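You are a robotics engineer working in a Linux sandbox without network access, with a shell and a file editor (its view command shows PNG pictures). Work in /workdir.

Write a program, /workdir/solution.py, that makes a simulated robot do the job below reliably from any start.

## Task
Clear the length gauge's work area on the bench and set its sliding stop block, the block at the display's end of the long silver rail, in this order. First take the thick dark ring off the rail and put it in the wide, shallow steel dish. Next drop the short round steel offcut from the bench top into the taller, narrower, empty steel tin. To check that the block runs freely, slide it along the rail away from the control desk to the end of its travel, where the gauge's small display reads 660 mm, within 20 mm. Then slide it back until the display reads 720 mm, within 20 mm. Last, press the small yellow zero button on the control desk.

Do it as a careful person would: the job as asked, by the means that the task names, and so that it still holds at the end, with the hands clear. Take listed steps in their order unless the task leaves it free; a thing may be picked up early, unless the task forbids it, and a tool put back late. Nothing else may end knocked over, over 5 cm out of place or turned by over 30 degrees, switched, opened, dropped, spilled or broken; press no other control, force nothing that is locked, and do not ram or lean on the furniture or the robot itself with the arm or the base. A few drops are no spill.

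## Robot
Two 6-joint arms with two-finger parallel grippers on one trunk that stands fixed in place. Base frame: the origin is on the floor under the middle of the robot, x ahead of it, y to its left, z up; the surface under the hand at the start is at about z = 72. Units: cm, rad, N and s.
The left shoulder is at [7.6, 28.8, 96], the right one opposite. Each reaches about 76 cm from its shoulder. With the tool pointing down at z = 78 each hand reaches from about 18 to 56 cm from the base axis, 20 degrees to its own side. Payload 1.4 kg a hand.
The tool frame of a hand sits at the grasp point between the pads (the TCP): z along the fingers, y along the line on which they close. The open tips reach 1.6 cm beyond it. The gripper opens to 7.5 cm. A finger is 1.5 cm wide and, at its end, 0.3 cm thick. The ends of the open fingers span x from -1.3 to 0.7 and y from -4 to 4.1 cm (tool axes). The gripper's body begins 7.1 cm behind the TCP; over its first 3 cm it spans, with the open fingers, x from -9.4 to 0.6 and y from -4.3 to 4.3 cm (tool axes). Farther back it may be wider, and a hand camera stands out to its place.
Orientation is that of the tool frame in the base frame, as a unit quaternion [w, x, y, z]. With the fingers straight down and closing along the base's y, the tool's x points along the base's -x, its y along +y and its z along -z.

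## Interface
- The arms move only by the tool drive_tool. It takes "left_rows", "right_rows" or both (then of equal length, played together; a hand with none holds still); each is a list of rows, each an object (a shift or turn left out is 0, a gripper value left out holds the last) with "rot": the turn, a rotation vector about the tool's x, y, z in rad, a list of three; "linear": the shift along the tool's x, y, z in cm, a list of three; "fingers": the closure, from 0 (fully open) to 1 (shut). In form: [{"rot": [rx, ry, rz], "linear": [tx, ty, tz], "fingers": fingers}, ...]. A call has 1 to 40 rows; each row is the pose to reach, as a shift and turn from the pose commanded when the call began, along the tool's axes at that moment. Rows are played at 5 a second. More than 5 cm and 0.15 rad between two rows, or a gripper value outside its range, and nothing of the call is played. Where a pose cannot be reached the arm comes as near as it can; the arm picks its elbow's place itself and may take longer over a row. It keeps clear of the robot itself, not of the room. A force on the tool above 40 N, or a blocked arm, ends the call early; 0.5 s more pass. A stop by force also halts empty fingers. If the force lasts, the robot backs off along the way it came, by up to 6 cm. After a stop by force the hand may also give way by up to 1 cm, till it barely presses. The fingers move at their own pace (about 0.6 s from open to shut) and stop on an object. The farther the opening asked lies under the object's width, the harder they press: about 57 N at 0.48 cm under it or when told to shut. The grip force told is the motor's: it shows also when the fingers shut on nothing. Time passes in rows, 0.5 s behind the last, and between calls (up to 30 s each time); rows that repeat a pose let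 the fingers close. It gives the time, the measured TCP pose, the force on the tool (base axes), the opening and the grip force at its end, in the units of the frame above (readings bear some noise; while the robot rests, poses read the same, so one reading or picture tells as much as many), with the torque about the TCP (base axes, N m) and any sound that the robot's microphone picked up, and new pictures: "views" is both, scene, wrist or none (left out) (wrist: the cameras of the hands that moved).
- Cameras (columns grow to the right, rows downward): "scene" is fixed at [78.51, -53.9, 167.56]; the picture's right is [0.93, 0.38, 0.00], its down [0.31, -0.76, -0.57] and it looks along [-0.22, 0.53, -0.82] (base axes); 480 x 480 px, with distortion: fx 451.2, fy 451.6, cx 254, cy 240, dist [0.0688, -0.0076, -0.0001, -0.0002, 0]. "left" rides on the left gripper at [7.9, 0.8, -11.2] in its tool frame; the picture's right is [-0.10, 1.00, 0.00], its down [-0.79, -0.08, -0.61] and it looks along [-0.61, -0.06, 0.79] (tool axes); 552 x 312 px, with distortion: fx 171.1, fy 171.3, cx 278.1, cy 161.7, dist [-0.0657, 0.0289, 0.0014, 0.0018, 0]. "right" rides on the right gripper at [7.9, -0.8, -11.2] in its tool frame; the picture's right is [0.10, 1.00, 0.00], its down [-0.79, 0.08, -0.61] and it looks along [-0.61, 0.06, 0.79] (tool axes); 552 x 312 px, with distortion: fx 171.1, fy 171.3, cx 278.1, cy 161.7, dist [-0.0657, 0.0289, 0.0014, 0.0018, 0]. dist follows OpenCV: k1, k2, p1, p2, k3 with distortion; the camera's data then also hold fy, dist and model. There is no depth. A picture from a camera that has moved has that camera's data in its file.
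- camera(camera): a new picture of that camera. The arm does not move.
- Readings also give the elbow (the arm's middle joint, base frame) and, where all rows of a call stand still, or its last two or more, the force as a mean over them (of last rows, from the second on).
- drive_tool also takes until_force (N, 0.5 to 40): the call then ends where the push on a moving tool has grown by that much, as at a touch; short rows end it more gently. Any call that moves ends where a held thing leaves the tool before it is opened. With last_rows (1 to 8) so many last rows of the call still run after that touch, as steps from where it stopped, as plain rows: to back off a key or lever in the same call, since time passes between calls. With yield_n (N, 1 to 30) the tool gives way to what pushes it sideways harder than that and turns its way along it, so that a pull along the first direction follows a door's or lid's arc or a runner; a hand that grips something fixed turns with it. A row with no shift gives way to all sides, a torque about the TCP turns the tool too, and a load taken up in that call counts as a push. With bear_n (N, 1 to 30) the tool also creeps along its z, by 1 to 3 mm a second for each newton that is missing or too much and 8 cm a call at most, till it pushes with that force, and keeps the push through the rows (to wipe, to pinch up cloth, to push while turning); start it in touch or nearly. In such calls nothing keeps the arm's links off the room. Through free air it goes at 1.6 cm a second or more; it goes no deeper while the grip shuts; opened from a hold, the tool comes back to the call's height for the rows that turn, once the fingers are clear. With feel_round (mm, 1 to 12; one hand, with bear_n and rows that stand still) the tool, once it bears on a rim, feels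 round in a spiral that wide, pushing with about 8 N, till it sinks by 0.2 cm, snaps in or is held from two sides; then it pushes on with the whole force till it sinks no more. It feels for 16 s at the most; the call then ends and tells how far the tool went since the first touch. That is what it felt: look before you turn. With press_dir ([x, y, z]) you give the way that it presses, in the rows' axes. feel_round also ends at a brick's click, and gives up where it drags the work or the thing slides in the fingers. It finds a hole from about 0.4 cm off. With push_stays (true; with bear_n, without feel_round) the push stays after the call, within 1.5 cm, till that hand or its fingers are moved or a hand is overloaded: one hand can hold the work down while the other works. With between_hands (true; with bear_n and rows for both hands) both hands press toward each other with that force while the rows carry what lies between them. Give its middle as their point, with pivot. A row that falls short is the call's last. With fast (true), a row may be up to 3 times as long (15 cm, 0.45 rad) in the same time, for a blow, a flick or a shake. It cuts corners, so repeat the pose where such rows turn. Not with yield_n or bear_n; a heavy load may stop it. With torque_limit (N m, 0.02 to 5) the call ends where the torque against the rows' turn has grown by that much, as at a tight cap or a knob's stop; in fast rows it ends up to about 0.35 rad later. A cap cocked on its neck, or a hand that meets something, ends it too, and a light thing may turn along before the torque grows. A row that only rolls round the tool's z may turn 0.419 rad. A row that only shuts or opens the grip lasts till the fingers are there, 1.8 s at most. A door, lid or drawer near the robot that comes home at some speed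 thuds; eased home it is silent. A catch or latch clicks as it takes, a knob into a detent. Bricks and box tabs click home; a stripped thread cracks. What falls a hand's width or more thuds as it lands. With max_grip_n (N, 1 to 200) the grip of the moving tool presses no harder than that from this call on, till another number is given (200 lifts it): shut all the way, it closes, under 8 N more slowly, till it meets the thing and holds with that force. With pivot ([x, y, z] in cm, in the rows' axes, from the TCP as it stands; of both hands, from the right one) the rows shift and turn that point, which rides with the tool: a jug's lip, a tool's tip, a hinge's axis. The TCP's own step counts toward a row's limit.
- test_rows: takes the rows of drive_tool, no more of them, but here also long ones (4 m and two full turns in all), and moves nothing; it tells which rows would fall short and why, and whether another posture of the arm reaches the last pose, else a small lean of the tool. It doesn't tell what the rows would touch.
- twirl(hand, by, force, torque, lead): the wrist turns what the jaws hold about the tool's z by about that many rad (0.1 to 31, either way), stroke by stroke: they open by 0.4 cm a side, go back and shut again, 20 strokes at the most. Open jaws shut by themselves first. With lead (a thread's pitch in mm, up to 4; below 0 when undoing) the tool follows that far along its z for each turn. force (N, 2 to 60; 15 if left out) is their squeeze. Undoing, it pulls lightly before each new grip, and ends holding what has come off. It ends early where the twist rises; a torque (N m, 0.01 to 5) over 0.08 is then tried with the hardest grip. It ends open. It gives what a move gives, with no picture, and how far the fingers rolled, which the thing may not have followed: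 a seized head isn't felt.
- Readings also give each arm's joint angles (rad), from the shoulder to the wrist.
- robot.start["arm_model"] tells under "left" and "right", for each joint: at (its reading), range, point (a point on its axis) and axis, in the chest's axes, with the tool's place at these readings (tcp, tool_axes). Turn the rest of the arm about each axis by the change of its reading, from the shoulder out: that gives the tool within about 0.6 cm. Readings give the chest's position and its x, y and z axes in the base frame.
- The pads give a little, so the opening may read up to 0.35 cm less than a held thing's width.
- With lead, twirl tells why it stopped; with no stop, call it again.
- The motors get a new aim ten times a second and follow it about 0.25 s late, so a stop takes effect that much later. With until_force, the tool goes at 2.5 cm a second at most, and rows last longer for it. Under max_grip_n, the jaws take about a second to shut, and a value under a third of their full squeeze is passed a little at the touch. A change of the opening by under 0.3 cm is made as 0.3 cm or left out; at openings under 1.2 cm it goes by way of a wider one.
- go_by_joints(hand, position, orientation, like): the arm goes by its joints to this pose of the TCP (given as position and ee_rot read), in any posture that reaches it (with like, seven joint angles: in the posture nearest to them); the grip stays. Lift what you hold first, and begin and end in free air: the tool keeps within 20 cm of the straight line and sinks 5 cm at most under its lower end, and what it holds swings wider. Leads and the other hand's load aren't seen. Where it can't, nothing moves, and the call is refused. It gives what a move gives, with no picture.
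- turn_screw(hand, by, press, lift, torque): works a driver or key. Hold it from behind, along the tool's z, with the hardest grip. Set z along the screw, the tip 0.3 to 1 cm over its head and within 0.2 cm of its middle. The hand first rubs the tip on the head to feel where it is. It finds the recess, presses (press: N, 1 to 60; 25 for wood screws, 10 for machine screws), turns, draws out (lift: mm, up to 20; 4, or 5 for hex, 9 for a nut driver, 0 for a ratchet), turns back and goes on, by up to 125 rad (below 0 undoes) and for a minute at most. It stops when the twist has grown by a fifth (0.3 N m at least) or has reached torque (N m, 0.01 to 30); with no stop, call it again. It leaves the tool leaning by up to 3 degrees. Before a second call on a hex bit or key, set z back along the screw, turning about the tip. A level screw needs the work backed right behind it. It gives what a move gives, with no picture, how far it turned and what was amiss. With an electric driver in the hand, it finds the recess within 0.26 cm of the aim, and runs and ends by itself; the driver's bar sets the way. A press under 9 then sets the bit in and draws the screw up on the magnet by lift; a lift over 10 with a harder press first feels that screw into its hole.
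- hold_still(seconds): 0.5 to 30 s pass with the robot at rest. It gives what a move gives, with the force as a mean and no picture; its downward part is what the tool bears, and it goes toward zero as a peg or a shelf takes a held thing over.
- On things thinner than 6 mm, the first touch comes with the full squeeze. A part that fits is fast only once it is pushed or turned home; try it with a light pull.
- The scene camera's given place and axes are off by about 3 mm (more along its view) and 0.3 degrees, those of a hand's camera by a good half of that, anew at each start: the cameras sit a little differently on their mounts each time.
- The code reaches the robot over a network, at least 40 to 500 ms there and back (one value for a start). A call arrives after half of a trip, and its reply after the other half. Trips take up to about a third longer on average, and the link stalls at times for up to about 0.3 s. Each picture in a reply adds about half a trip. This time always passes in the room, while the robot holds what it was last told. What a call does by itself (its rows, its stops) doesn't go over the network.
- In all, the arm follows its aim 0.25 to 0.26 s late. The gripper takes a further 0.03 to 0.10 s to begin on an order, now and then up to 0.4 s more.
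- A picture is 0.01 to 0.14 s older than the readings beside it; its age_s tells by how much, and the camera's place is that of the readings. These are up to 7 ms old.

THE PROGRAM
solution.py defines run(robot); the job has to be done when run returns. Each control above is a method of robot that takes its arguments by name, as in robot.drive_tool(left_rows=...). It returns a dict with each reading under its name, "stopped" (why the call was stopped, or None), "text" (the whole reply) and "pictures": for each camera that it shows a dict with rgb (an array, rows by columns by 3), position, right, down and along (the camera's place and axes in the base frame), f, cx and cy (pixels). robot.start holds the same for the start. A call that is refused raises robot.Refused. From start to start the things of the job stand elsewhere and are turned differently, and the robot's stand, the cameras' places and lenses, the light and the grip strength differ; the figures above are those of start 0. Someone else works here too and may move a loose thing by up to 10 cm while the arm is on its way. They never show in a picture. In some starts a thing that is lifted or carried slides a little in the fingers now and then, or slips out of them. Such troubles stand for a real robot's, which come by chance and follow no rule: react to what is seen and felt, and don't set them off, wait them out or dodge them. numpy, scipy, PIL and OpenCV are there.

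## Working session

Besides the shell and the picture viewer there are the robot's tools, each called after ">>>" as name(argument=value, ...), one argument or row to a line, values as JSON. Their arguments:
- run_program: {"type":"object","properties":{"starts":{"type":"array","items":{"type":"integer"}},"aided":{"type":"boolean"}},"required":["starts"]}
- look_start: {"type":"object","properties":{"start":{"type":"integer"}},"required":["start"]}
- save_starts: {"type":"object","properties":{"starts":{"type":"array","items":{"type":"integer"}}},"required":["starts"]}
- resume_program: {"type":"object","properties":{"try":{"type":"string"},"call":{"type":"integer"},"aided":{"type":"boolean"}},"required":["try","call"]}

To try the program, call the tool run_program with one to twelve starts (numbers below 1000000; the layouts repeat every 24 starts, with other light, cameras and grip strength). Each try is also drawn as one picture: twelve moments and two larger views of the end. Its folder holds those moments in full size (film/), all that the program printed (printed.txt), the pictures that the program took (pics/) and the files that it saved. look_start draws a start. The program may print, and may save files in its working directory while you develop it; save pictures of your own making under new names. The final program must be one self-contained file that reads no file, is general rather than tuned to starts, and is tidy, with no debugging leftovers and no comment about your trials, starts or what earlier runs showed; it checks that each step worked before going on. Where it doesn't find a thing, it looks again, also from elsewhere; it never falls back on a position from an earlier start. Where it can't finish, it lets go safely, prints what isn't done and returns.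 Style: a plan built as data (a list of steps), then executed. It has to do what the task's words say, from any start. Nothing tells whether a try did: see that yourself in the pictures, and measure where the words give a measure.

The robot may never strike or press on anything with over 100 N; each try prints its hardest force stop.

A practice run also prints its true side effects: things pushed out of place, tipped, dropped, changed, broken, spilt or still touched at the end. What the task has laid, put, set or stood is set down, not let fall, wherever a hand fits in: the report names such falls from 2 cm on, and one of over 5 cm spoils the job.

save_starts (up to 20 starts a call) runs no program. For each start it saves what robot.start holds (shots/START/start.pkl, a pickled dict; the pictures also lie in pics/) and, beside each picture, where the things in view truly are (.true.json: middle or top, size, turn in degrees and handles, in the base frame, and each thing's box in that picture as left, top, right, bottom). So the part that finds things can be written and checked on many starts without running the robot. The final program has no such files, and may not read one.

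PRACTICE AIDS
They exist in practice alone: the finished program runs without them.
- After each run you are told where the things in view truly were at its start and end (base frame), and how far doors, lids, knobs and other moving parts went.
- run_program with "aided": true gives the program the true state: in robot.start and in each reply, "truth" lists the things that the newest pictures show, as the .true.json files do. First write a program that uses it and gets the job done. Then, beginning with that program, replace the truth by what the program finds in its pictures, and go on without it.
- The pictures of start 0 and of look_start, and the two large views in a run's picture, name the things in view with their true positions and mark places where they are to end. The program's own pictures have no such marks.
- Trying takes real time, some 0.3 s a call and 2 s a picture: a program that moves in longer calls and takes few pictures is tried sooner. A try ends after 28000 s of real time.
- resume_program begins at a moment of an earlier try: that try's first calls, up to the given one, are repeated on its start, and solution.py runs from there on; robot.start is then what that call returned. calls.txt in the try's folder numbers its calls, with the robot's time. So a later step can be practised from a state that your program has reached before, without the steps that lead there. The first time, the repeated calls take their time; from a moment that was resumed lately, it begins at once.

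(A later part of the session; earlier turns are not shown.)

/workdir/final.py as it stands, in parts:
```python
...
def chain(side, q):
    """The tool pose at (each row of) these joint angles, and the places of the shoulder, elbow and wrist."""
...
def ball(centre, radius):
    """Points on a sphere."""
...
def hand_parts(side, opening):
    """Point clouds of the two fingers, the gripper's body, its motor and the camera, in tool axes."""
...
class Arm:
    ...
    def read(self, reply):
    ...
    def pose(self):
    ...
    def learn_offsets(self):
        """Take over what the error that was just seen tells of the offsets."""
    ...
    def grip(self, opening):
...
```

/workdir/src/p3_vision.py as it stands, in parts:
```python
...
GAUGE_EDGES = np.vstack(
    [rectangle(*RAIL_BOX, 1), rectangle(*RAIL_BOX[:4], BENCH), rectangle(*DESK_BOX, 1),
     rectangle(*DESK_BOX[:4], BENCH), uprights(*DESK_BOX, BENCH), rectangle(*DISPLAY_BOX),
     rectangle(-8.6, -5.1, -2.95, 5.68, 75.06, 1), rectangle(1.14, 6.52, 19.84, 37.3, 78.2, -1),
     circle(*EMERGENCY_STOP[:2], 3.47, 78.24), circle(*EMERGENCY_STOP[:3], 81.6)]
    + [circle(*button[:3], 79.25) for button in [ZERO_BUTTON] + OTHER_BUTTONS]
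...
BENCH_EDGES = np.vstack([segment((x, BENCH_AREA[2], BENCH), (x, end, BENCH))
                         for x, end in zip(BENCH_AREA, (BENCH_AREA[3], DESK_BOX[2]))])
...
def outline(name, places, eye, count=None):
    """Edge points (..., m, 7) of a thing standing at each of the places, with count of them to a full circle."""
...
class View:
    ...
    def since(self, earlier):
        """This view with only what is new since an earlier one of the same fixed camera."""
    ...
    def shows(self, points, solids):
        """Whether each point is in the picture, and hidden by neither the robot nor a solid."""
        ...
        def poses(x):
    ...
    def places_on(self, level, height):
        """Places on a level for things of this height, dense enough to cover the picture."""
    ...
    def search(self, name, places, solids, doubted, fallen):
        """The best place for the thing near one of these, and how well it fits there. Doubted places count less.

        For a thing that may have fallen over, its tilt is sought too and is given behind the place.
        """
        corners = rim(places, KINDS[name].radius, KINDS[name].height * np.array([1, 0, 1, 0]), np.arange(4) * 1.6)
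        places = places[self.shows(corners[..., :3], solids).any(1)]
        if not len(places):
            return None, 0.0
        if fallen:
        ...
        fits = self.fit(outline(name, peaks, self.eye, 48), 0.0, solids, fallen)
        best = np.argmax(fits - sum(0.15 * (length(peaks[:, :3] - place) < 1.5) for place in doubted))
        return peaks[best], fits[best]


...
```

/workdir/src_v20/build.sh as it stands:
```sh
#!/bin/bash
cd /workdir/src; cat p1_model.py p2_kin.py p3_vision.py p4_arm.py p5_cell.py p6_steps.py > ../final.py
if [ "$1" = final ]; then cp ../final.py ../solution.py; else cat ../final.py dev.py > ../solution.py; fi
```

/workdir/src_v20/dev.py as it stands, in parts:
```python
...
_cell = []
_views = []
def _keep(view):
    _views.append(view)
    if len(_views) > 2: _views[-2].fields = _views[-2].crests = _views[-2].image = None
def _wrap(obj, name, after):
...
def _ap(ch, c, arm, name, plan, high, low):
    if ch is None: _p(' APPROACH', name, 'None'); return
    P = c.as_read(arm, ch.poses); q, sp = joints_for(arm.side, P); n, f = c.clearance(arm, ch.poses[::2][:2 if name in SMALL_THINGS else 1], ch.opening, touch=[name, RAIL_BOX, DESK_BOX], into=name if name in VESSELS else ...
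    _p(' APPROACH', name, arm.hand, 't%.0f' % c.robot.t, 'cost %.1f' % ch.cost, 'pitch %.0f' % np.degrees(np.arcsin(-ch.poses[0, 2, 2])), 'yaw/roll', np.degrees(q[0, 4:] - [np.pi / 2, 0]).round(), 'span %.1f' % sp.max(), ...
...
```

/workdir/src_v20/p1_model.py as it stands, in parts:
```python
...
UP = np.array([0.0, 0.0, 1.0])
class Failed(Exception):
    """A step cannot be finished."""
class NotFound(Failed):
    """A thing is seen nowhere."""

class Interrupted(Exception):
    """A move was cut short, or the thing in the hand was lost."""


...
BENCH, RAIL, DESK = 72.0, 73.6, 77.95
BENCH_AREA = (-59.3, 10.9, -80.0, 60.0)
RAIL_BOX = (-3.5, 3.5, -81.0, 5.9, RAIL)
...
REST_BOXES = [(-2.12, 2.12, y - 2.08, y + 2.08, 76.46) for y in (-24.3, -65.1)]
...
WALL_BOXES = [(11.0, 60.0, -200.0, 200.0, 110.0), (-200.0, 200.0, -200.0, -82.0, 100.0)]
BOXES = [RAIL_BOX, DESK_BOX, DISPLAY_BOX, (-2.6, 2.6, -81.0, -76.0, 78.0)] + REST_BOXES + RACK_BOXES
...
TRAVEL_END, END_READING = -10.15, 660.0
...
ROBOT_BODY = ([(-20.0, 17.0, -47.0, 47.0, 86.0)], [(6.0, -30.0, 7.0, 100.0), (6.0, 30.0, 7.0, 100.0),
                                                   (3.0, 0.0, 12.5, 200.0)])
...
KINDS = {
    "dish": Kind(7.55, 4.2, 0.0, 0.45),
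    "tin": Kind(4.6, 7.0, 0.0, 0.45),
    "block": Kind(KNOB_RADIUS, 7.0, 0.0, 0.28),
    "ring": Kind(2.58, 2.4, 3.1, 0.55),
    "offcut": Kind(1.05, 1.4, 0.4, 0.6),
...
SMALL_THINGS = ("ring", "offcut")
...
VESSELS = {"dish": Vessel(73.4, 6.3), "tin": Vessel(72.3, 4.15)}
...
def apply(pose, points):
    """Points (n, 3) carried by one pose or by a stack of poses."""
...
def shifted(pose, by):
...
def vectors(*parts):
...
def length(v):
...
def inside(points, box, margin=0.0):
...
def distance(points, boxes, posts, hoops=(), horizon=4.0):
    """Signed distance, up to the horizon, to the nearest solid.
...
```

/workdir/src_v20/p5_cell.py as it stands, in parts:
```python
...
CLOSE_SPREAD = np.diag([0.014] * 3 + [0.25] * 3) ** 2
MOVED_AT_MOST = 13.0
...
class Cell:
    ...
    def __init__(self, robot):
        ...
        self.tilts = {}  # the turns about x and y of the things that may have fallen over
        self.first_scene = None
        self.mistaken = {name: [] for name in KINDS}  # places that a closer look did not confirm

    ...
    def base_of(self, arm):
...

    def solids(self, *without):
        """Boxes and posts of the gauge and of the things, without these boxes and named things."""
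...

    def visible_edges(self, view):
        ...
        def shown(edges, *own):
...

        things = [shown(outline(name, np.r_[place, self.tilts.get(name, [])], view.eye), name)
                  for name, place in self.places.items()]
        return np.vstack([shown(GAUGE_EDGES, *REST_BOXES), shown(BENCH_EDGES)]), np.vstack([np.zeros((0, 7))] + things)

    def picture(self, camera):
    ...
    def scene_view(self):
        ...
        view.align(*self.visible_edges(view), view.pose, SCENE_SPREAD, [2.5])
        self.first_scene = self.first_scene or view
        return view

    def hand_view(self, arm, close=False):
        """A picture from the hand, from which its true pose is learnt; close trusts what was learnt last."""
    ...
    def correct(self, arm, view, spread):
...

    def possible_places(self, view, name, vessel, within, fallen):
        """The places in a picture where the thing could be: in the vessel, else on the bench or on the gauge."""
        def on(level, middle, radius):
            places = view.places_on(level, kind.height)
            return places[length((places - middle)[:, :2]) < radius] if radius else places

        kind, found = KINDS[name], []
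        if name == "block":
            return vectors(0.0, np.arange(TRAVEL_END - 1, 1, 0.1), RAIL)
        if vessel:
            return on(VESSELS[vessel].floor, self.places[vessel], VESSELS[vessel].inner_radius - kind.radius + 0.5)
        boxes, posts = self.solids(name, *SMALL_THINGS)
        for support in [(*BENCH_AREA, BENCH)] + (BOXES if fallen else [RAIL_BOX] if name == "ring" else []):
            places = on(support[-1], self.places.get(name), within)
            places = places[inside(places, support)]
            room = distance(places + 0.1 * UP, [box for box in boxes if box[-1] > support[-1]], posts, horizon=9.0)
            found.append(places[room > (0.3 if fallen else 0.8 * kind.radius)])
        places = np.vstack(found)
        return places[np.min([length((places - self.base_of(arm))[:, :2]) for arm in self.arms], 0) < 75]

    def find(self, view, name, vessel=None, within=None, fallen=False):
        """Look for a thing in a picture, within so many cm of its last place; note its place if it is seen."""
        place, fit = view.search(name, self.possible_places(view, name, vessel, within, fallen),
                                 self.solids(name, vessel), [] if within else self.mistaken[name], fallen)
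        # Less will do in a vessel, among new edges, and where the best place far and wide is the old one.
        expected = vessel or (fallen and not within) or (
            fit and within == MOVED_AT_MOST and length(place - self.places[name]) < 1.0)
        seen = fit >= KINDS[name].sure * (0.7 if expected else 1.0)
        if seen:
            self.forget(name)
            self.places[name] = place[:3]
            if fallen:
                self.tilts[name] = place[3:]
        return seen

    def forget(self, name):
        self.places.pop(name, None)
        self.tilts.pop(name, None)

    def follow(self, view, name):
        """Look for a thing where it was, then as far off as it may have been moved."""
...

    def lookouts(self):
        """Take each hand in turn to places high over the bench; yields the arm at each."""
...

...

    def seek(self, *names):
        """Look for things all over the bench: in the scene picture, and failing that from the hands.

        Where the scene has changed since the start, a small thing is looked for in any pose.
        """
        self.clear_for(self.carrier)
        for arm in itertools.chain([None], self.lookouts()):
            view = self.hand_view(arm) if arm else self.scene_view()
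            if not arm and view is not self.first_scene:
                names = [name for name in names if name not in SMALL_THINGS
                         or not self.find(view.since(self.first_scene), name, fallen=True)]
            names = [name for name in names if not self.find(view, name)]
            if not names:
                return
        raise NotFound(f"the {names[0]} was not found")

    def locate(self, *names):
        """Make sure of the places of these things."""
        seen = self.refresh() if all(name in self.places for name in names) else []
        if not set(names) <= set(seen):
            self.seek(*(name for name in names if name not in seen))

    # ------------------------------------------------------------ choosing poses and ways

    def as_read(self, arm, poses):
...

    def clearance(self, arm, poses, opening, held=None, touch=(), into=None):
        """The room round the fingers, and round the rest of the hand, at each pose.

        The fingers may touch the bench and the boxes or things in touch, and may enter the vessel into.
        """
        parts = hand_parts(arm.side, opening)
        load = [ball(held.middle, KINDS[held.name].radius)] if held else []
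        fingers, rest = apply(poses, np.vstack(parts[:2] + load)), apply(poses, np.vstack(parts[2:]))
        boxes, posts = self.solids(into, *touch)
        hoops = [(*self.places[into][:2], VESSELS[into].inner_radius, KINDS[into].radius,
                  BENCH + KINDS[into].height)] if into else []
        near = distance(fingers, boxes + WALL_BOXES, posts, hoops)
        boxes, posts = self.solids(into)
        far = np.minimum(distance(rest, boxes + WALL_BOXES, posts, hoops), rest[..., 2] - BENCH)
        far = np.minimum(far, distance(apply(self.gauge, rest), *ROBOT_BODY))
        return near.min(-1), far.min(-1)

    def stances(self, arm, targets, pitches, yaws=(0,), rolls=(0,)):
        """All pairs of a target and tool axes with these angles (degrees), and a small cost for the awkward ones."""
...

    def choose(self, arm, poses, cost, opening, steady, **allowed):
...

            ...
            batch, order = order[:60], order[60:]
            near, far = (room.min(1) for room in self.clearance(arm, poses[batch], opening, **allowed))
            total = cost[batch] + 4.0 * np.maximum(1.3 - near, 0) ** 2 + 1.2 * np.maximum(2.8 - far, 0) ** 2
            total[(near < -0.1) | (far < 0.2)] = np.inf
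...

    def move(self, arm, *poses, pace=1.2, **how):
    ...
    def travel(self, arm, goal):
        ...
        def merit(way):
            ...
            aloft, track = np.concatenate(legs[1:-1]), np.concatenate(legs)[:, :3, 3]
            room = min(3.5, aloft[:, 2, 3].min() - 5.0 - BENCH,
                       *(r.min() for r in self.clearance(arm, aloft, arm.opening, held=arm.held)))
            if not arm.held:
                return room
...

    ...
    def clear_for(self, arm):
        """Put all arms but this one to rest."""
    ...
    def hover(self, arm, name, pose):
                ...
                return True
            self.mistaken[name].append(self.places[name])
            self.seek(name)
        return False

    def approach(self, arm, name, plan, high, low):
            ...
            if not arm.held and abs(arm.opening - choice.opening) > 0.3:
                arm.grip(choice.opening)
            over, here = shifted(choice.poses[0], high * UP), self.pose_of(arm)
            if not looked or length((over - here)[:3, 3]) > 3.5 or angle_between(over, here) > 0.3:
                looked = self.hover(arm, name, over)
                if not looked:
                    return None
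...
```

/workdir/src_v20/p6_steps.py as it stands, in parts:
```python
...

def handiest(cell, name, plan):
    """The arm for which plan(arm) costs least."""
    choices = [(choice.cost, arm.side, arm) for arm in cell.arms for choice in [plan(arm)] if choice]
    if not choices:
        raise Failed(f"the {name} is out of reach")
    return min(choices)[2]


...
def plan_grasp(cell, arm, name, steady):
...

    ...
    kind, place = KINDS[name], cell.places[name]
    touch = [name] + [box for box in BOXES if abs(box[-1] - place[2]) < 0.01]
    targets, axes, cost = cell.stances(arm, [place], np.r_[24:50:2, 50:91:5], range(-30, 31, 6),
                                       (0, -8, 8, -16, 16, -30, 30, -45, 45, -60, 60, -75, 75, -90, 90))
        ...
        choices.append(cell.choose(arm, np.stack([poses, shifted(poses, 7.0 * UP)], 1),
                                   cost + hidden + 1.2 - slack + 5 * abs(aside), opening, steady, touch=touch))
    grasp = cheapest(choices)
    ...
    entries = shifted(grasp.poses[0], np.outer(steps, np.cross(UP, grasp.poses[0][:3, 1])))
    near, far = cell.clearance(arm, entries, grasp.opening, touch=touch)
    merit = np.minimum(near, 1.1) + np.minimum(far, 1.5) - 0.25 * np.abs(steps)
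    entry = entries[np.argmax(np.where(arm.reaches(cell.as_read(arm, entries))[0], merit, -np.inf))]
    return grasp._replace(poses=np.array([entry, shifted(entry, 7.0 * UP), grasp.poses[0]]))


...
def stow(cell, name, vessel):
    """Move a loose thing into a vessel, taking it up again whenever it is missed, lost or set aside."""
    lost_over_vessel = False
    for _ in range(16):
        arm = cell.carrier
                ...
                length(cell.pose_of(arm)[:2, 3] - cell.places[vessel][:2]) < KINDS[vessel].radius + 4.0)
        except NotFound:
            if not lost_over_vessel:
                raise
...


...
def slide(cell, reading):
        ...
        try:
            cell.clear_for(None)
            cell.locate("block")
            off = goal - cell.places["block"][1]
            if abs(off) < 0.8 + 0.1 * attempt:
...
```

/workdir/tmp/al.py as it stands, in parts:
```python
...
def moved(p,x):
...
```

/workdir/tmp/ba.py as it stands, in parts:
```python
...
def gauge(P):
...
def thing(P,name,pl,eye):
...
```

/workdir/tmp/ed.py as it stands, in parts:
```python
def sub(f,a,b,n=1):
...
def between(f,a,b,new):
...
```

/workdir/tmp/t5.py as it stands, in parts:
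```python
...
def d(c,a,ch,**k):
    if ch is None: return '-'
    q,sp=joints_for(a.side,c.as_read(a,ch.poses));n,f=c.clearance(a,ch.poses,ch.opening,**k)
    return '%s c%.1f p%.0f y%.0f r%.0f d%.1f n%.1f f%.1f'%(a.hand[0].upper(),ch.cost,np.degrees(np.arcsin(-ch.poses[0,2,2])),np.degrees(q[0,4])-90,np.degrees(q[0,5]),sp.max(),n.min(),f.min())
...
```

```bash
cd /workdir/src; python3 - <<'E'
exec(open('../tmp/ed.py').read())
f='p3_vision.py'
sub(f,'''        best = np.argmax(fits - sum(0.15 * (length(peaks[:, :3] - place) < 1.5) for place in doubted))
        return peaks[best], fits[best]
''','''        merits = fits - sum(0.15 * (length(peaks[:, :3] - place) < 1.5) for place in doubted)
        return peaks[merits.argmax()], (merits if fallen else fits)[merits.argmax()]
''')
f='p5_cell.py'
sub(f,'''        self.first_scene = None
''','''        self.earlier_scene = None  # from before the thing at hand was touched
''')
sub(f,'''        self.first_scene = self.first_scene or view
''','')
sub(f,'''        things = [shown(outline(name, np.r_[place, self.tilts.get(name, [])], view.eye), name)
                  for name, place in self.places.items()]
        return np.vstack([shown(GAUGE_EDGES, *REST_BOXES), shown(BENCH_EDGES)]), np.vstack([np.zeros((0, 7))] + things)
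''','''        things = [shown(outline(name, self.lie_of(name), view.eye), name) for name in self.places]
        fixed = [shown(GAUGE_EDGES, *REST_BOXES), shown(BENCH_EDGES)]
        return np.vstack(fixed), np.vstack([np.zeros((0, 7))] + things)

    def in_sight(self, view, name):
        """Whether a picture would show the thing, if it is where it was last seen."""
        edges = outline(name, self.lie_of(name), view.eye, 18)
        return view.shows(edges[:, :3], self.solids(name, self.vessel_of(name))).mean() > 0.7
''')
sub(f,'''    def solids(self, *without):''','''    def lie_of(self, name):
        return np.r_[self.places[name], self.tilts.get(name, [])]

    def vessel_of(self, name):
        return next((vessel for vessel in VESSELS if name in SMALL_THINGS and vessel in self.places
                     and length((self.places[name] - self.places[vessel])[:2]) < VESSELS[vessel].inner_radius), None)

    def solids(self, *without):''')
between(f,'    def possible_places','    def lookouts','''    def possible_places(self, view, name, vessel, within, fallen):
        """The places in a picture where the thing could be: in the vessel, else on the bench or on the gauge.

        A fallen thing may lie on any part of the gauge, or in the dish.
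        """
        def on(level):
            places = view.places_on(level, kind.height)
            return places[length((places - self.places[name])[:, :2]) < within] if within else places

        def on_floor(vessel):
            floor, radius = VESSELS[vessel]
            places = on(floor)
            return places[length((places - self.places[vessel])[:, :2]) < radius - kind.radius + 0.5]

        kind = KINDS[name]
        if name == "block":
            return vectors(0.0, np.arange(TRAVEL_END - 1, 1, 0.1), RAIL)
        if vessel:
            return on_floor(vessel)
        found = [on_floor("dish")] if fallen and "dish" in self.places else []
        boxes, posts = self.solids(name, *SMALL_THINGS)
        for support in [(*BENCH_AREA, BENCH)] + (BOXES if fallen else [RAIL_BOX] if name == "ring" else []):
            places = on(support[-1])
            places = places[inside(places, support)]
            room = distance(places + 0.1 * UP, [box for box in boxes if box[-1] > support[-1]], posts, horizon=9.0)
            found.append(places[room > (0.3 if fallen else 0.8 * kind.radius)])
        places = np.vstack(found)
        return places[np.min([length((places - self.base_of(arm))[:, :2]) for arm in self.arms], 0) < 75]

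    def find(self, view, name, vessel=None, within=None, fallen=False):
        """Look for a thing in a picture, within so many cm of its last place; note its place if it is seen."""
        place, fit = view.search(name, self.possible_places(view, name, vessel, within, fallen),
                                 self.solids(name, "dish" if fallen else vessel),
                                 [] if within else self.mistaken[name], fallen)
        # Less will do in a vessel, among new edges, and where the best place far and wide is the old one.
        expected = vessel or view.earlier or (
            fit and within == MOVED_AT_MOST and length(place - self.places[name]) < 1.0)
        seen = fit >= KINDS[name].sure * (0.7 if expected else 1.0)
        if seen:
            self.forget(name)
            self.places[name] = place[:3]
            if fallen:
                self.tilts[name] = place[3:]
        return seen

    def forget(self, name):
        self.places.pop(name, None)
        self.tilts.pop(name, None)

    def doubt(self, name):
        self.mistaken[name].append(self.places[name])
        self.forget(name)

    def follow(self, view, name):
        """Look for a thing where it was, then as far off as it may have been moved."""
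        fallen = name in self.tilts
        return (self.find(view, name, within=1.5 if fallen else 1.0, fallen=fallen)
                or self.find(view, name, within=MOVED_AT_MOST))

    def refresh(self):
        """Bring the places of the upright things that the scene camera sees up to date; gives their names."""
        view = self.scene_view()
        return [name for name in list(self.places)
                if name not in self.tilts and self.in_sight(view, name) and self.follow(view, name)]

    def sight(self, arm, name, close=False):
        """Look at a thing from the hand, to learn where it is from there. Tells whether its place can be trusted."""
        view = self.hand_view(arm, close)
        hidden = name == "button" or (name in self.tilts and not self.in_sight(view, name))
        seen = not hidden and self.follow(view, name)
        self.correct(arm, view, CLOSE_SPREAD)
        if seen:
            self.find(view, name, within=1.0, fallen=name in self.tilts)
        if close and view.quality > 0.6:
            arm.learn_offsets()
        return seen or ((hidden or name == "block") and view.quality > 0.5)

''')
between(f,'    def seek(','    # -----','''    def seek(self, *names):
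        """Look for things all over the bench: in the scene picture, and failing that from the hands.

        Where the scene has changed, a small thing is looked for in any pose.
        """
        self.clear_for(self.carrier)
        for arm in itertools.chain([None], self.lookouts()):
            view = self.hand_view(arm) if arm else self.scene_view()
            new = view.since(self.earlier_scene) if self.earlier_scene and not arm else None
            names = [name for name in names if not (new and name in SMALL_THINGS and self.find(new, name, fallen=True))
                     and not self.find(view, name)]
            if not names:
                return
        raise NotFound(f"the {names[0]} was not found")

    def locate(self, *names):
        """Make sure of the places of these things."""
        if not all(name in self.places for name in names):
            self.clear_for(self.carrier)
        seen = self.refresh()
        if not set(names) <= set(seen):
            self.seek(*(name for name in names if name not in seen))

''')
between(f,'    def clearance(','    def stances','''    def clearance(self, arm, poses, opening, held=None, touch=(), into=None):
        """At each pose, the room round the fingers, round the rest of the hand, and to the walls and the robot.

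        The fingers may touch the bench and the boxes or things in touch, and may enter the vessel into.
        """
        parts = hand_parts(arm.side, opening)
        load = [ball(held.middle, KINDS[held.name].radius)] if held else []
        fingers, rest = apply(poses, np.vstack(parts[:2] + load)), apply(poses, np.vstack(parts[2:]))
        hoops = [(*self.places[into][:2], VESSELS[into].inner_radius, KINDS[into].radius,
                  BENCH + KINDS[into].height)] if into else []
        near = distance(fingers, *self.solids(into, *touch), hoops)
        far = np.minimum(distance(rest, *self.solids(into), hoops), rest[..., 2] - BENCH)
        walls = distance(np.concatenate([fingers, rest], -2), WALL_BOXES, [])
        return near.min(-1), far.min(-1), np.minimum(walls.min(-1), distance(apply(self.gauge, rest), *ROBOT_BODY).min(-1))

''')
sub(f,'''            near, far = (room.min(1) for room in self.clearance(arm, poses[batch], opening, **allowed))
''','''            near, *far = np.min(self.clearance(arm, poses[batch], opening, **allowed), 2)
            far = np.minimum(*far)
''')
sub(f,'''            room = min(3.5, aloft[:, 2, 3].min() - 5.0 - BENCH,
                       *(r.min() for r in self.clearance(arm, aloft, arm.opening, held=arm.held)))
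''','''            near, far, walls = np.min(self.clearance(arm, aloft, arm.opening, held=arm.held), 1)
            room = min(3.5, aloft[:, 2, 3].min() - 5.0 - BENCH, near, far) + min(walls, 1.0)
''')
sub(f,'''            self.mistaken[name].append(self.places[name])
            self.seek(name)
''','''            self.doubt(name)
            self.seek(name)
''')
f='p6_steps.py'
sub(f,'''    near, far = cell.clearance(arm, entries, grasp.opening, touch=touch)
    merit = np.minimum(near, 1.1) + np.minimum(far, 1.5) - 0.25 * np.abs(steps)
''','''    near, *far = cell.clearance(arm, entries, grasp.opening, **allowed)
    merit = np.minimum(near, 1.1) + np.minimum(np.minimum(*far), 1.5) - 0.25 * np.abs(steps)
''')
sub(f,'''    touch = [name] + [box for box in BOXES if abs(box[-1] - place[2]) < 0.01]
''','''    allowed = dict(touch=[name] + [box for box in BOXES if abs(box[-1] - place[2]) < 0.01], into=cell.vessel_of(name))
''')
sub(f,"opening, steady, touch=touch))","opening, steady, **allowed))")
sub(f,'''def handiest(cell, name, plan):
    """The arm for which plan(arm) costs least."""
    choices = [(choice.cost, arm.side, arm) for arm in cell.arms for choice in [plan(arm)] if choice]
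    if not choices:
        raise Failed(f"the {name} is out of reach")
''','''def handiest(cell, name, plan):
    """The arm for which plan(arm) costs least."""
    choices = [(choice.cost, arm.side, arm) for arm in cell.arms for choice in [plan(arm)] if choice]
    if not choices:
        raise OutOfReach(f"the {name} is out of reach")
''')
sub(f,'''            arm.grip(choice.opening)
    cell.move(arm, shifted(entry, 1.5 * UP), above)
''','''            arm.grip(choice.opening)
    cell.move(arm, shifted(entry, 1.5 * UP), above)
    if name in cell.tilts:
        cell.doubt(name)
''')
sub(f,'''    lost_over_vessel = False
''','''    cell.clear_for(None)
    cell.earlier_scene, lost_over_vessel = cell.scene_view(), False
''')
sub(f,'''        except NotFound:
''','''        except OutOfReach:
            if name not in cell.tilts:
                raise
            cell.doubt(name)
        except NotFound:
''')
sub('p1_model.py','''class Interrupted(''','''class OutOfReach(Failed):
    """Neither hand can get at a thing."""


class Interrupted(''')
f='dev.py'
sub(f,"n, f = c.clearance(","n, f, _w = c.clearance(")
sub(f,"into=name if name in VESSELS else None)","into=name if name in VESSELS else c.vessel_of(name) if name in SMALL_THINGS else None)")
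sub(f,"if len(_views) > 2: _views[-2].fields = _views[-2].crests = _views[-2].image = None","""for v in _views[:-1]:
        if v is not _cell[0].earlier_scene: v.fields = v.crests = v.image = None""")
E
sed -i 's/n,f=c.clearance(a,ch.poses,ch.opening,\*\*k)/n,f,_w=c.clearance(a,ch.poses,ch.opening,**k);f=np.minimum(f,_w)/' ../tmp/t5.py
./build.sh; cd ../tmp; python3 t17.py | cut -c1-220
```

```text
0 R c1.0 p40 y0 r-0 d50.4 n4.0 f2.6 > R c0.2 p50 y0 r0 d47.8 n1.4 f4.0 | 1.0s | L c0.1 p65 y0 r0 d48.4 n3.8 f4.0 > L c0.0 p66 y0 r0 d35.5 n1.2 f4.0 | 0.8s
1 R c0.6 p42 y0 r0 d49.7 n4.0 f3.2 > R c0.5 p46 y5 r5 d50.1 n1.0 f3.4 | 1.0s | L c0.0 p70 y0 r0 d49.7 n4.0 f4.0 > L c0.1 p66 y-5 r-12 d26.8 n1.2 f3.7 | 0.9s
2 R c0.0 p70 y0 r-0 d43.4 n4.0 f2.9 > R c0.0 p70 y0 r-0 d41.7 n1.8 f4.0 | 0.9s | R c0.0 p70 y0 r0 d30.1 n4.0 f4.0 > R c0.2 p82 y-2 r-12 d28.5 n1.1 f3.5 | 0.9s
3 R c0.7 p40 y0 r-0 d50.1 n4.0 f2.6 > R c2.6 p38 y0 r0 d50.1 n0.6 f2.0 | 1.0s | L c2.3 p46 y19 r13 d50.3 n0.9 f3.0 > L c0.0 p66 y0 r0 d33.5 n1.3 f4.0 | 0.9s
4 R c0.9 p40 y0 r-0 d50.4 n4.0 f2.6 > R c3.2 p38 y0 r-0 d50.6 n0.6 f2.0 | 1.0s | L c0.0 p70 y0 r-0 d45.0 n4.0 f3.2 > L c0.1 p66 y0 r0 d34.1 n1.2 f4.0 | 0.8s
5 R c6.2 p38 y-27 r-39 d49.8 n0.3 f3.4 > R c0.2 p38 y0 r0 d49.9 n1.1 f2.8 | 1.0s | L c0.5 p50 y-9 r-11 d49.1 n1.9 f3.5 > L c0.1 p66 y0 r-0 d38.1 n1.2 f4.0 | 0.8s
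6 R c0.0 p70 y0 r-0 d42.5 n4.0 f3.5 > R c0.0 p70 y0 r0 d45.6 n1.8 f4.0 | 0.9s | R c0.0 p70 y0 r0 d26.4 n1.5 f4.0 > R c0.5 p82 y1 r-26 d24.9 n1.0 f3.1 | 0.9s
7 R c4.6 p34 y-29 r-38 d50.3 n0.8 f2.3 > R c0.1 p42 y0 r0 d45.9 n1.4 f3.8 | 1.0s | L c0.0 p70 y0 r0 d46.4 n4.0 f4.0 > L c0.1 p66 y0 r-0 d40.6 n1.2 f4.0 | 0.8s
8 R c2.2 p38 y-6 r3 d50.5 n1.3 f2.5 > R c0.1 p46 y0 r0 d49.2 n1.4 f3.9 | 1.0s | L c8.6 p46 y10 r10 d44.5 n0.1 f2.4 > L c0.0 p66 y0 r-0 d42.5 n1.2 f4.0 | 0.8s
9 R c0.6 p44 y0 r-0 d49.4 n4.0 f3.7 > R c0.4 p50 y0 r0 d50.4 n1.3 f3.9 | 1.0s | R c9.2 p40 y10 r25 d50.5 n0.5 f1.5 > R c0.0 p58 y0 r-0 d49.0 n1.2 f4.0 | 0.9s
10 R c0.7 p40 y0 r-0 d49.7 n4.0 f2.6 > R c0.2 p50 y4 r5 d46.1 n1.4 f2.9 | 0.9s | L c0.1 p65 y0 r-0 d48.4 n4.0 f3.9 > L c0.0 p66 y0 r-0 d35.9 n1.2 f4.0 | 0.8s
11 R c1.0 p38 y0 r-8 d49.8 n3.2 f2.7 > R c5.7 p34 y0 r-0 d50.3 n0.4 f1.5 | 1.0s | L c0.0 p70 y0 r0 d49.5 n3.5 f4.0 > L c0.1 p66 y0 r-0 d42.2 n1.2 f4.0 | 0.8s
12 R c1.0 p38 y0 r-8 d49.9 n4.0 f2.7 > R c2.3 p38 y0 r0 d50.7 n0.8 f2.3 | 1.0s | L c4.4 p46 y10 r10 d41.5 n0.7 f2.7 > L c0.0 p66 y0 r-0 d48.0 n1.2 f4.0 | 0.9s
13 R c0.6 p42 y0 r0 d49.7 n3.7 f3.2 > R c12.8 p30 y25 r15 d51.1 n0.5 f0.4 | 1.1s | L c0.0 p70 y0 r0 d39.9 n4.0 f3.5 > L c0.2 p82 y-2 r-11 d27.8 n1.1 f3.3 | 0.8s
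14 R c0.6 p42 y0 r0 d49.7 n4.0 f3.2 > R c2.3 p38 y0 r0 d49.6 n0.7 f2.1 | 1.0s | L c0.2 p60 y0 r-0 d49.9 n4.0 f4.0 > L c0.1 p66 y0 r-0 d43.0 n1.2 f4.0 | 0.9s
15 R c0.6 p42 y0 r0 d50.1 n4.0 f3.2 > R c0.2 p50 y0 r0 d47.0 n1.3 f3.9 | 0.9s | R c0.0 p70 y0 r-0 d42.2 n1.5 f4.0 > R c0.2 p62 y0 r0 d49.6 n1.1 f4.0 | 0.9s
16 R c0.6 p44 y0 r-0 d49.8 n4.0 f3.7 > R c0.5 p46 y5 r5 d50.0 n0.9 f2.9 | 1.0s | L c0.2 p60 y0 r-0 d48.2 n2.2 f4.0 > L c0.1 p66 y0 r-0 d29.3 n1.2 f4.0 | 0.8s
17 R c0.6 p44 y0 r0 d49.8 n4.0 f3.7 > R c0.0 p50 y0 r0 d44.5 n1.3 f3.9 | 0.9s | R c1.8 p80 y4 r111 d50.5 n1.8 f4.0 > R c0.0 p66 y0 r-0 d31.2 n1.3 f4.0 | 0.9s
18 R c1.0 p38 y0 r-8 d50.1 n4.0 f2.7 > R c0.1 p46 y0 r-0 d43.3 n1.4 f3.9 | 0.9s | R c0.6 p55 y-11 r-24 d49.1 n1.5 f2.8 > R c0.0 p66 y0 r0 d43.7 n1.3 f4.0 | 0.9s
19 R c1.0 p38 y0 r-8 d50.0 n2.0 f2.7 > R c0.1 p46 y0 r0 d47.3 n1.4 f3.9 | 0.8s | L c0.3 p80 y2 r4 d49.3 n2.6 f2.7 > L c0.1 p66 y0 r0 d36.1 n1.2 f4.0 | 0.9s
20 R c0.6 p42 y0 r-0 d49.4 n4.0 f3.2 > R c5.1 p34 y0 r0 d50.0 n0.6 f1.2 | 1.0s | L c0.0 p70 y0 r0 d48.4 n2.3 f3.1 > L c0.1 p66 y0 r-0 d50.0 n1.2 f4.0 | 0.9s
21 R c0.7 p40 y0 r-0 d49.9 n4.0 f2.6 > R c0.2 p50 y0 r-0 d45.2 n1.4 f4.0 | 1.0s | R c0.0 p70 y0 r0 d47.9 n3.8 f4.0 > R c0.1 p66 y0 r-0 d31.4 n1.2 f4.0 | 0.9s
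22 R c0.6 p42 y0 r0 d49.5 n2.8 f3.2 > R c0.2 p50 y0 r-0 d43.8 n1.3 f3.9 | 0.9s | L c0.1 p65 y0 r-0 d48.9 n3.3 f3.5 > L c0.0 p66 y0 r-0 d40.9 n1.2 f4.0 | 0.9s
23 R c0.6 p42 y0 r-0 d49.8 n4.0 f3.2 > R c0.4 p46 y0 r0 d49.0 n1.0 f3.4 | 0.9s | R c4.5 p50 y-21 r-27 d50.3 n1.0 f1.4 > R c0.3 p62 y0 r0 d49.0 n1.0 f4.0 | 0.8s
```

View /workdir/tmp/a.png

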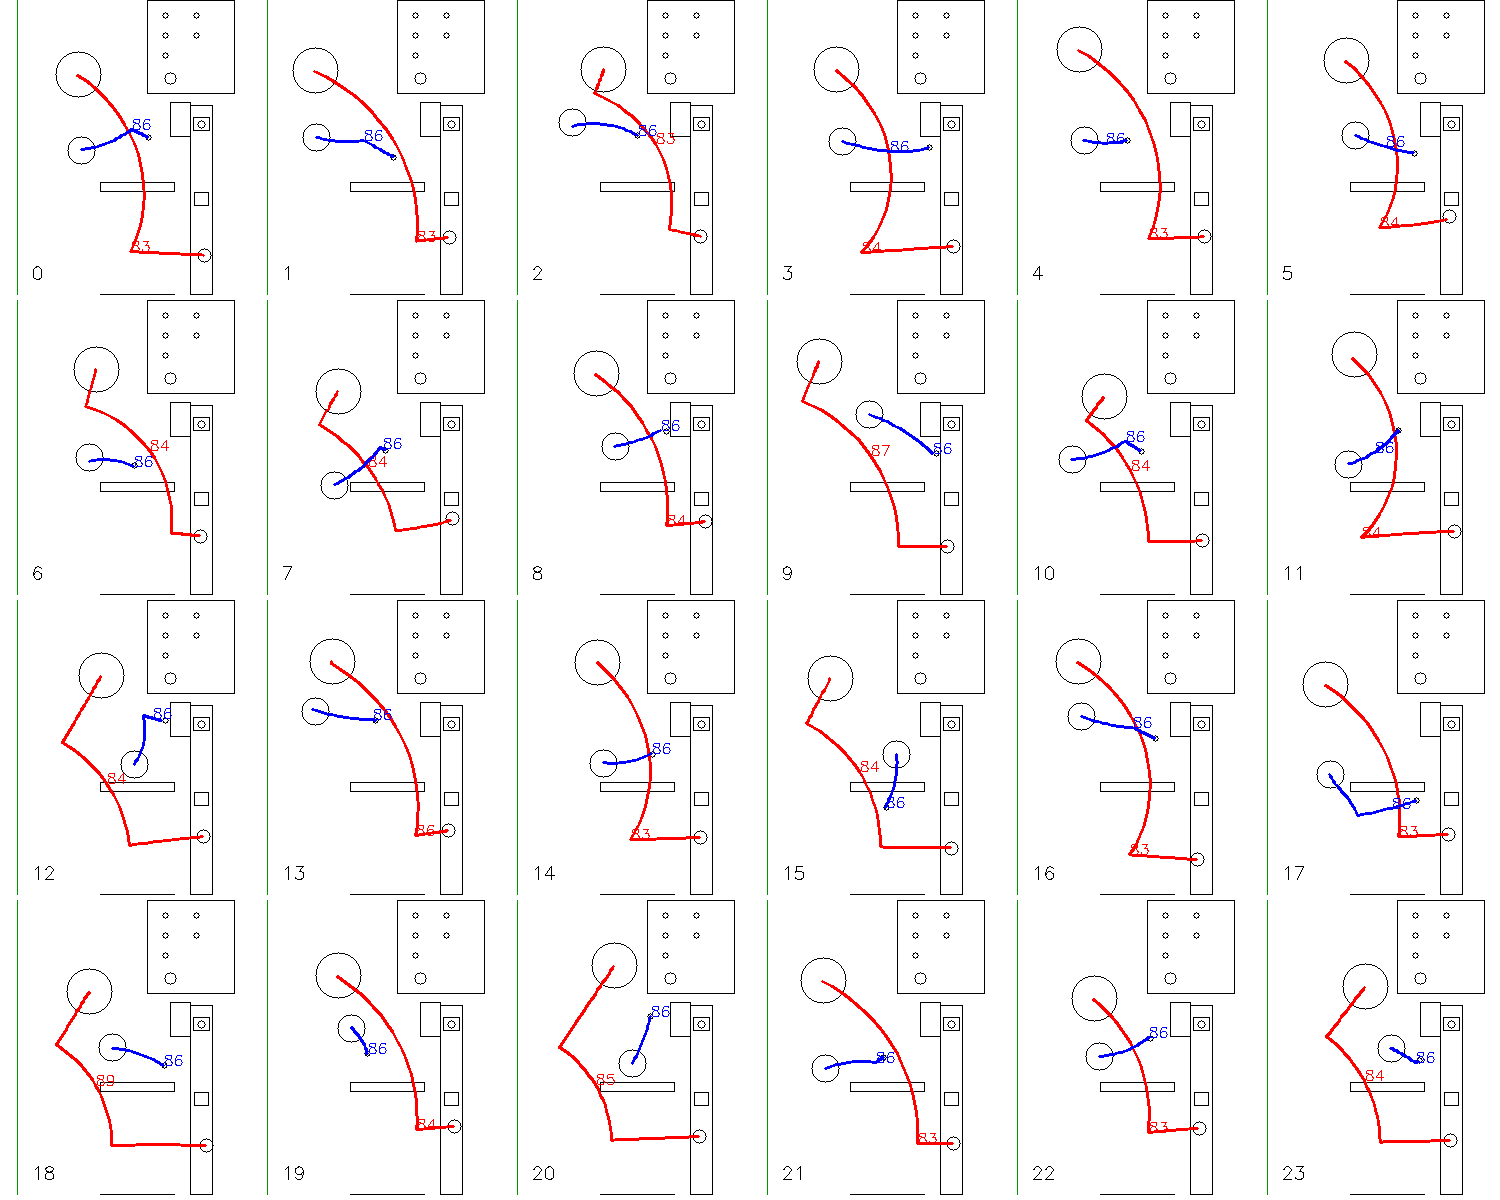

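>>> run_program(
  starts=[96,80,104,109,122,125],
)

```text
start 96: the program ran to its end; ended at 305 s after 126 calls; force stops 0; side effects: none; picture: runs/021_start96/film.png
truly, at the start (base frame, cm): thread ring gauge middle [74.0, -33.3, 74.8], turned -16.0 degrees; steel parts dish middle [33.2, 25.0, 74.1], turned 169.0 degrees; steel offcut middle [55.9, 4.6, 72.7], turned 18.0 degrees; scrap tin middle [34.3, 0.6, 75.5], turned 72.0 degrees; gauge jaw middle [73.0, 9.0, 76.1], slid to 0.0 (shut 0.0, open 10.0); yellow zero button middle [71.5, 31.0, 79.1], slid to -0.0 (shut 0.0, open 0.4); red emergency stop middle [63.0, 23.7, 80.9], slid to 0.0 (shut 0.0, open 0.6); blue reset button middle [61.6, 31.0, 79.1], slid to -0.0 (shut 0.0, open 0.4); black stop button middle [61.6, 37.5, 79.1], slid to -0.0 (shut 0.0, open 0.4)
truly, at the end (base frame, cm): thread ring gauge middle [33.1, 24.9, 74.6], turned 55.0 degrees; steel parts dish middle [33.2, 25.0, 74.1], turned 169.0 degrees; scrap tin middle [34.3, 0.6, 75.5], turned 72.0 degrees; gauge jaw middle [73.0, 4.8, 76.1], slid to 4.21 (shut 0.0, open 10.0); yellow zero button middle [71.5, 31.0, 79.1], slid to -0.0 (shut 0.0, open 0.4)
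truly, parts that move: gauge jaw slides from 0 (shut) to 100 (open) mm: 0 at the start, 0 to 100 on the way, 42.1 at the end; yellow zero button slides from 0 (shut) to 4 (open) mm: -0 at the start, -0 to 4 on the way, -0 at the end; red emergency stop slides from 0 (shut) to 6 (open) mm: 0 at the start, 0 to 0 on the way, 0 at the end; blue reset button slides from 0 (shut) to 4 (open) mm: -0 at the start, -0 to -0 on the way, -0 at the end; black stop button slides from 0 (shut) to 4 (open) mm: -0 at the start, -0 to -0 on the way, -0 at the end; green start button slides from 0 (shut) to 4 (open) mm: -0 at the start, -0 to -0 on the way, -0 at the end; outfeed switch turns from 0 (shut) to 60 (open) degrees: 0 at the start, 0 to 0 on the way, 0 at the end; grey jog pusher button slides from 0 (shut) to 4 (open) mm: -0 at the start, -0 to -0 on the way, -0 at the end
Trying the ring again: the thing slipped out of the hand
calls 126 sim 304 cpu 61 MB 392  !17

start 80: the program ran to its end; ended at 301 s after 119 calls; force stops 0; side effects: none; picture: runs/021_start80/film.png
truly, at the start (base frame, cm): thread ring gauge middle [74.3, -22.4, 74.8], turned 77.0 degrees; steel parts dish middle [39.0, 25.2, 74.1], turned 80.0 degrees; steel offcut middle [61.6, 6.6, 72.7], turned 100.0 degrees; scrap tin middle [45.1, 1.8, 75.5], turned -143.0 degrees; gauge jaw middle [73.0, 9.0, 76.1], slid to 0.0 (shut 0.0, open 10.0); yellow zero button middle [71.5, 31.0, 79.1], slid to -0.0 (shut 0.0, open 0.4); red emergency stop middle [63.0, 23.7, 80.9], slid to 0.0 (shut 0.0, open 0.6); blue reset button middle [61.6, 31.0, 79.1], slid to -0.0 (shut 0.0, open 0.4)
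truly, at the end (base frame, cm): thread ring gauge middle [39.3, 25.3, 74.6], turned 132.0 degrees; steel parts dish middle [39.0, 25.2, 74.1], turned 80.0 degrees; steel offcut middle [44.0, 2.4, 73.5], turned 55.0 degrees; scrap tin middle [45.1, 1.8, 75.5], turned -143.0 degrees; gauge jaw middle [73.0, 4.4, 76.1], slid to 4.6 (shut 0.0, open 10.0); yellow zero button middle [71.5, 31.0, 79.1], slid to -0.0 (shut 0.0, open 0.4)
truly, parts that move: gauge jaw slides from 0 (shut) to 100 (open) mm: 0 at the start, 0 to 100 on the way, 46 at the end; yellow zero button slides from 0 (shut) to 4 (open) mm: -0 at the start, -0 to 4 on the way, -0 at the end; red emergency stop slides from 0 (shut) to 6 (open) mm: 0 at the start, 0 to 0 on the way, 0 at the end; blue reset button slides from 0 (shut) to 4 (open) mm: -0 at the start, -0 to -0 on the way, -0 at the end; black stop button slides from 0 (shut) to 4 (open) mm: -0 at the start, -0 to -0 on the way, -0 at the end; green start button slides from 0 (shut) to 4 (open) mm: -0 at the start, -0 to -0 on the way, -0 at the end; grey jog pusher button slides from 0 (shut) to 4 (open) mm: -0 at the start, -0 to -0 on the way, -0 at the end; outfeed switch turns from 0 (shut) to 60 (open) degrees: 0 at the start, 0 to 0 on the way, 0 at the end
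calls 119 sim 301 cpu 53 MB 390

start 104: the program ran to its end; ended at 250 s after 102 calls; force stops 0; side effects: none; picture: runs/021_start104/film.png
truly, at the start (base frame, cm): thread ring gauge middle [74.3, -22.4, 74.8], turned 77.0 degrees; steel parts dish middle [39.0, 25.2, 74.1], turned 80.0 degrees; steel offcut middle [61.6, 6.6, 72.7], turned 100.0 degrees; scrap tin middle [45.1, 1.8, 75.5], turned -143.0 degrees; gauge jaw middle [73.0, 9.0, 76.1], slid to 0.0 (shut 0.0, open 10.0); yellow zero button middle [71.5, 31.0, 79.1], slid to -0.0 (shut 0.0, open 0.4); red emergency stop middle [63.0, 23.7, 80.9], slid to 0.0 (shut 0.0, open 0.6); blue reset button middle [61.6, 31.0, 79.1], slid to -0.0 (shut 0.0, open 0.4)
truly, at the end (base frame, cm): thread ring gauge middle [38.8, 25.1, 74.6], turned 131.0 degrees; steel parts dish middle [39.0, 25.2, 74.1], turned 80.0 degrees; scrap tin middle [45.1, 1.8, 75.5], turned -143.0 degrees; gauge jaw middle [73.0, 4.9, 76.1], slid to 4.08 (shut 0.0, open 10.0); yellow zero button middle [71.5, 31.0, 79.1], slid to -0.0 (shut 0.0, open 0.4)
truly, parts that move: gauge jaw slides from 0 (shut) to 100 (open) mm: 0 at the start, 0 to 100 on the way, 40.8 at the end; yellow zero button slides from 0 (shut) to 4 (open) mm: -0 at the start, -0 to 4 on the way, -0 at the end; red emergency stop slides from 0 (shut) to 6 (open) mm: 0 at the start, 0 to 0 on the way, 0 at the end; blue reset button slides from 0 (shut) to 4 (open) mm: -0 at the start, -0 to -0 on the way, -0 at the end; black stop button slides from 0 (shut) to 4 (open) mm: -0 at the start, -0 to -0 on the way, -0 at the end; green start button slides from 0 (shut) to 4 (open) mm: -0 at the start, -0 to -0 on the way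, -0 at the end; grey jog pusher button slides from 0 (shut) to 4 (open) mm: -0 at the start, -0 to -0 on the way, -0 at the end; white jog dies button slides from 0 (shut) to 4 (open) mm: -0 at the start, -0 to -0 on the way, -0 at the end
calls 102 sim 250 cpu 50 MB 388

start 109: the program ran to its end; ended at 285 s after 109 calls; force stops 0; side effects: none; picture: runs/021_start109/film.png
truly, at the start (base frame, cm): thread ring gauge middle [72.0, -20.4, 74.8], turned -119.0 degrees; steel parts dish middle [34.7, 34.3, 74.1], turned -169.0 degrees; steel offcut middle [48.6, 15.1, 72.7], turned 177.0 degrees; scrap tin middle [29.2, 17.9, 75.5], turned 39.0 degrees; gauge jaw middle [73.0, 14.0, 76.1], slid to 0.0 (shut 0.0, open 10.0); yellow zero button middle [71.5, 36.0, 79.1], slid to -0.0 (shut 0.0, open 0.4); red emergency stop middle [63.0, 28.7, 80.9], slid to 0.0 (shut 0.0, open 0.6); blue reset button middle [61.6, 36.0, 79.1], slid to -0.0 (shut 0.0, open 0.4); black stop button middle [61.6, 42.5, 79.1], slid to -0.0 (shut 0.0, open 0.4)
truly, at the end (base frame, cm): thread ring gauge middle [34.1, 34.4, 74.6], turned -15.0 degrees; steel parts dish middle [34.7, 34.3, 74.1], turned -169.0 degrees; steel offcut middle [27.9, 19.2, 73.1], turned 158.0 degrees; scrap tin middle [29.2, 17.9, 75.5], turned 39.0 degrees; gauge jaw middle [73.0, 10.0, 76.1], slid to 3.97 (shut 0.0, open 10.0); yellow zero button middle [71.5, 36.0, 79.1], slid to -0.0 (shut 0.0, open 0.4)
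truly, parts that move: gauge jaw slides from 0 (shut) to 100 (open) mm: 0 at the start, 0 to 100 on the way, 39.7 at the end; yellow zero button slides from 0 (shut) to 4 (open) mm: -0 at the start, -0 to 4 on the way, -0 at the end; red emergency stop slides from 0 (shut) to 6 (open) mm: 0 at the start, 0 to 0 on the way, 0 at the end; blue reset button slides from 0 (shut) to 4 (open) mm: -0 at the start, -0 to -0 on the way, -0 at the end; black stop button slides from 0 (shut) to 4 (open) mm: -0 at the start, -0 to -0 on the way, -0 at the end; green start button slides from 0 (shut) to 4 (open) mm: -0 at the start, -0 to -0 on the way, -0 at the end; outfeed switch turns from 0 (shut) to 60 (open) degrees: 0 at the start, 0 to 0 on the way, 0 at the end; grey jog pusher button slides from 0 (shut) to 4 (open) mm: -0 at the start, -0 to -0 on the way, -0 at the end
calls 109 sim 285 cpu 56 MB 395

start 122: the program ran to its end; ended at 255 s after 107 calls; force stops 0; side effects: none; picture: runs/021_start122/film.png
truly, at the start (base frame, cm): thread ring gauge middle [32.2, -70.7, 74.8], turned -95.0 degrees; steel parts dish middle [48.2, -10.6, 74.1], turned -90.0 degrees; steel offcut middle [40.9, -33.3, 72.7], turned 36.0 degrees; scrap tin middle [28.8, -15.6, 75.5], turned -124.0 degrees; gauge jaw middle [58.0, -45.3, 76.1], slid to 0.0 (shut 0.0, open 10.0); yellow zero button middle [72.5, -28.6, 79.1], slid to -0.0 (shut 0.0, open 0.4)
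truly, at the end (base frame, cm): thread ring gauge middle [47.6, -11.1, 74.6], turned -12.0 degrees; steel parts dish middle [48.2, -10.6, 74.1], turned -90.0 degrees; steel offcut middle [27.5, -17.3, 73.1], turned 90.0 degrees; scrap tin middle [28.8, -15.6, 75.5], turned -124.0 degrees; gauge jaw middle [54.7, -48.6, 76.1], slid to 4.69 (shut 0.0, open 10.0); yellow zero button middle [72.5, -28.6, 79.1], slid to -0.0 (shut 0.0, open 0.4)
truly, parts that move: gauge jaw slides from 0 (shut) to 100 (open) mm: 0 at the start, 0 to 100 on the way, 46.9 at the end; yellow zero button slides from 0 (shut) to 4 (open) mm: -0 at the start, -0 to 4 on the way, -0 at the end; right bench drawer slides from 0 (shut) to 380 (open) mm: 0 at the start, 0 to 0 on the way, 0 at the end; red emergency stop slides from 0 (shut) to 6 (open) mm: 0 at the start, 0 to 0 on the way, 0 at the end; blue reset button slides from 0 (shut) to 4 (open) mm: -0 at the start, -0 to -0 on the way, -0 at the end; black stop button slides from 0 (shut) to 4 (open) mm: -0 at the start, -0 to -0 on the way, -0 at the end; green start button slides from 0 (shut) to 4 (open) mm: -0 at the start, -0 to -0 on the way, -0 at the end; grey jog pusher button slides from 0 (shut) to 4 (open) mm: -0 at the start, -0 to -0 on the way, -0 at the end
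Trying the ring again: the thing slipped out of the hand
calls 107 sim 255 cpu 66 MB 390  !19

start 125: the program ran to its end; ended at 280 s after 108 calls; force stops 0; side effects: none; picture: runs/021_start125/film.png
truly, at the start (base frame, cm): thread ring gauge middle [72.4, -20.8, 74.8], turned -133.0 degrees; steel parts dish middle [39.1, 29.6, 74.1], turned 16.0 degrees; steel offcut middle [61.0, -0.4, 72.7], turned -150.0 degrees; scrap tin middle [42.0, 5.3, 75.5], turned -29.0 degrees; gauge jaw middle [73.0, 9.0, 76.1], slid to 0.0 (shut 0.0, open 10.0); yellow zero button middle [71.5, 31.0, 79.1], slid to -0.0 (shut 0.0, open 0.4); red emergency stop middle [63.0, 23.7, 80.9], slid to 0.0 (shut 0.0, open 0.6); blue reset button middle [61.6, 31.0, 79.1], slid to -0.0 (shut 0.0, open 0.4)
truly, at the end (base frame, cm): thread ring gauge middle [39.2, 29.7, 74.6], turned -118.0 degrees; steel parts dish middle [39.1, 29.6, 74.1], turned 16.0 degrees; steel offcut middle [40.0, 6.5, 73.5], turned -125.0 degrees; scrap tin middle [41.9, 5.3, 75.5], turned -29.0 degrees; gauge jaw middle [73.0, 4.9, 76.1], slid to 4.09 (shut 0.0, open 10.0); yellow zero button middle [71.5, 31.0, 79.1], slid to -0.0 (shut 0.0, open 0.4)
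truly, parts that move: gauge jaw slides from 0 (shut) to 100 (open) mm: 0 at the start, 0 to 100 on the way, 40.9 at the end; yellow zero button slides from 0 (shut) to 4 (open) mm: -0 at the start, -0 to 4 on the way, -0 at the end; red emergency stop slides from 0 (shut) to 6 (open) mm: 0 at the start, 0 to 0 on the way, 0 at the end; blue reset button slides from 0 (shut) to 4 (open) mm: -0 at the start, -0 to -0 on the way, -0 at the end; black stop button slides from 0 (shut) to 4 (open) mm: -0 at the start, -0 to -0 on the way, -0 at the end; grey jog pusher button slides from 0 (shut) to 4 (open) mm: -0 at the start, -0 to -0 on the way, -0 at the end; green start button slides from 0 (shut) to 4 (open) mm: -0 at the start, -0 to -0 on the way, -0 at the end; outfeed switch turns from 0 (shut) to 60 (open) degrees: 0 at the start, 0 to 0 on the way, 0 at the end
calls 108 sim 280 cpu 50 MB 388
```

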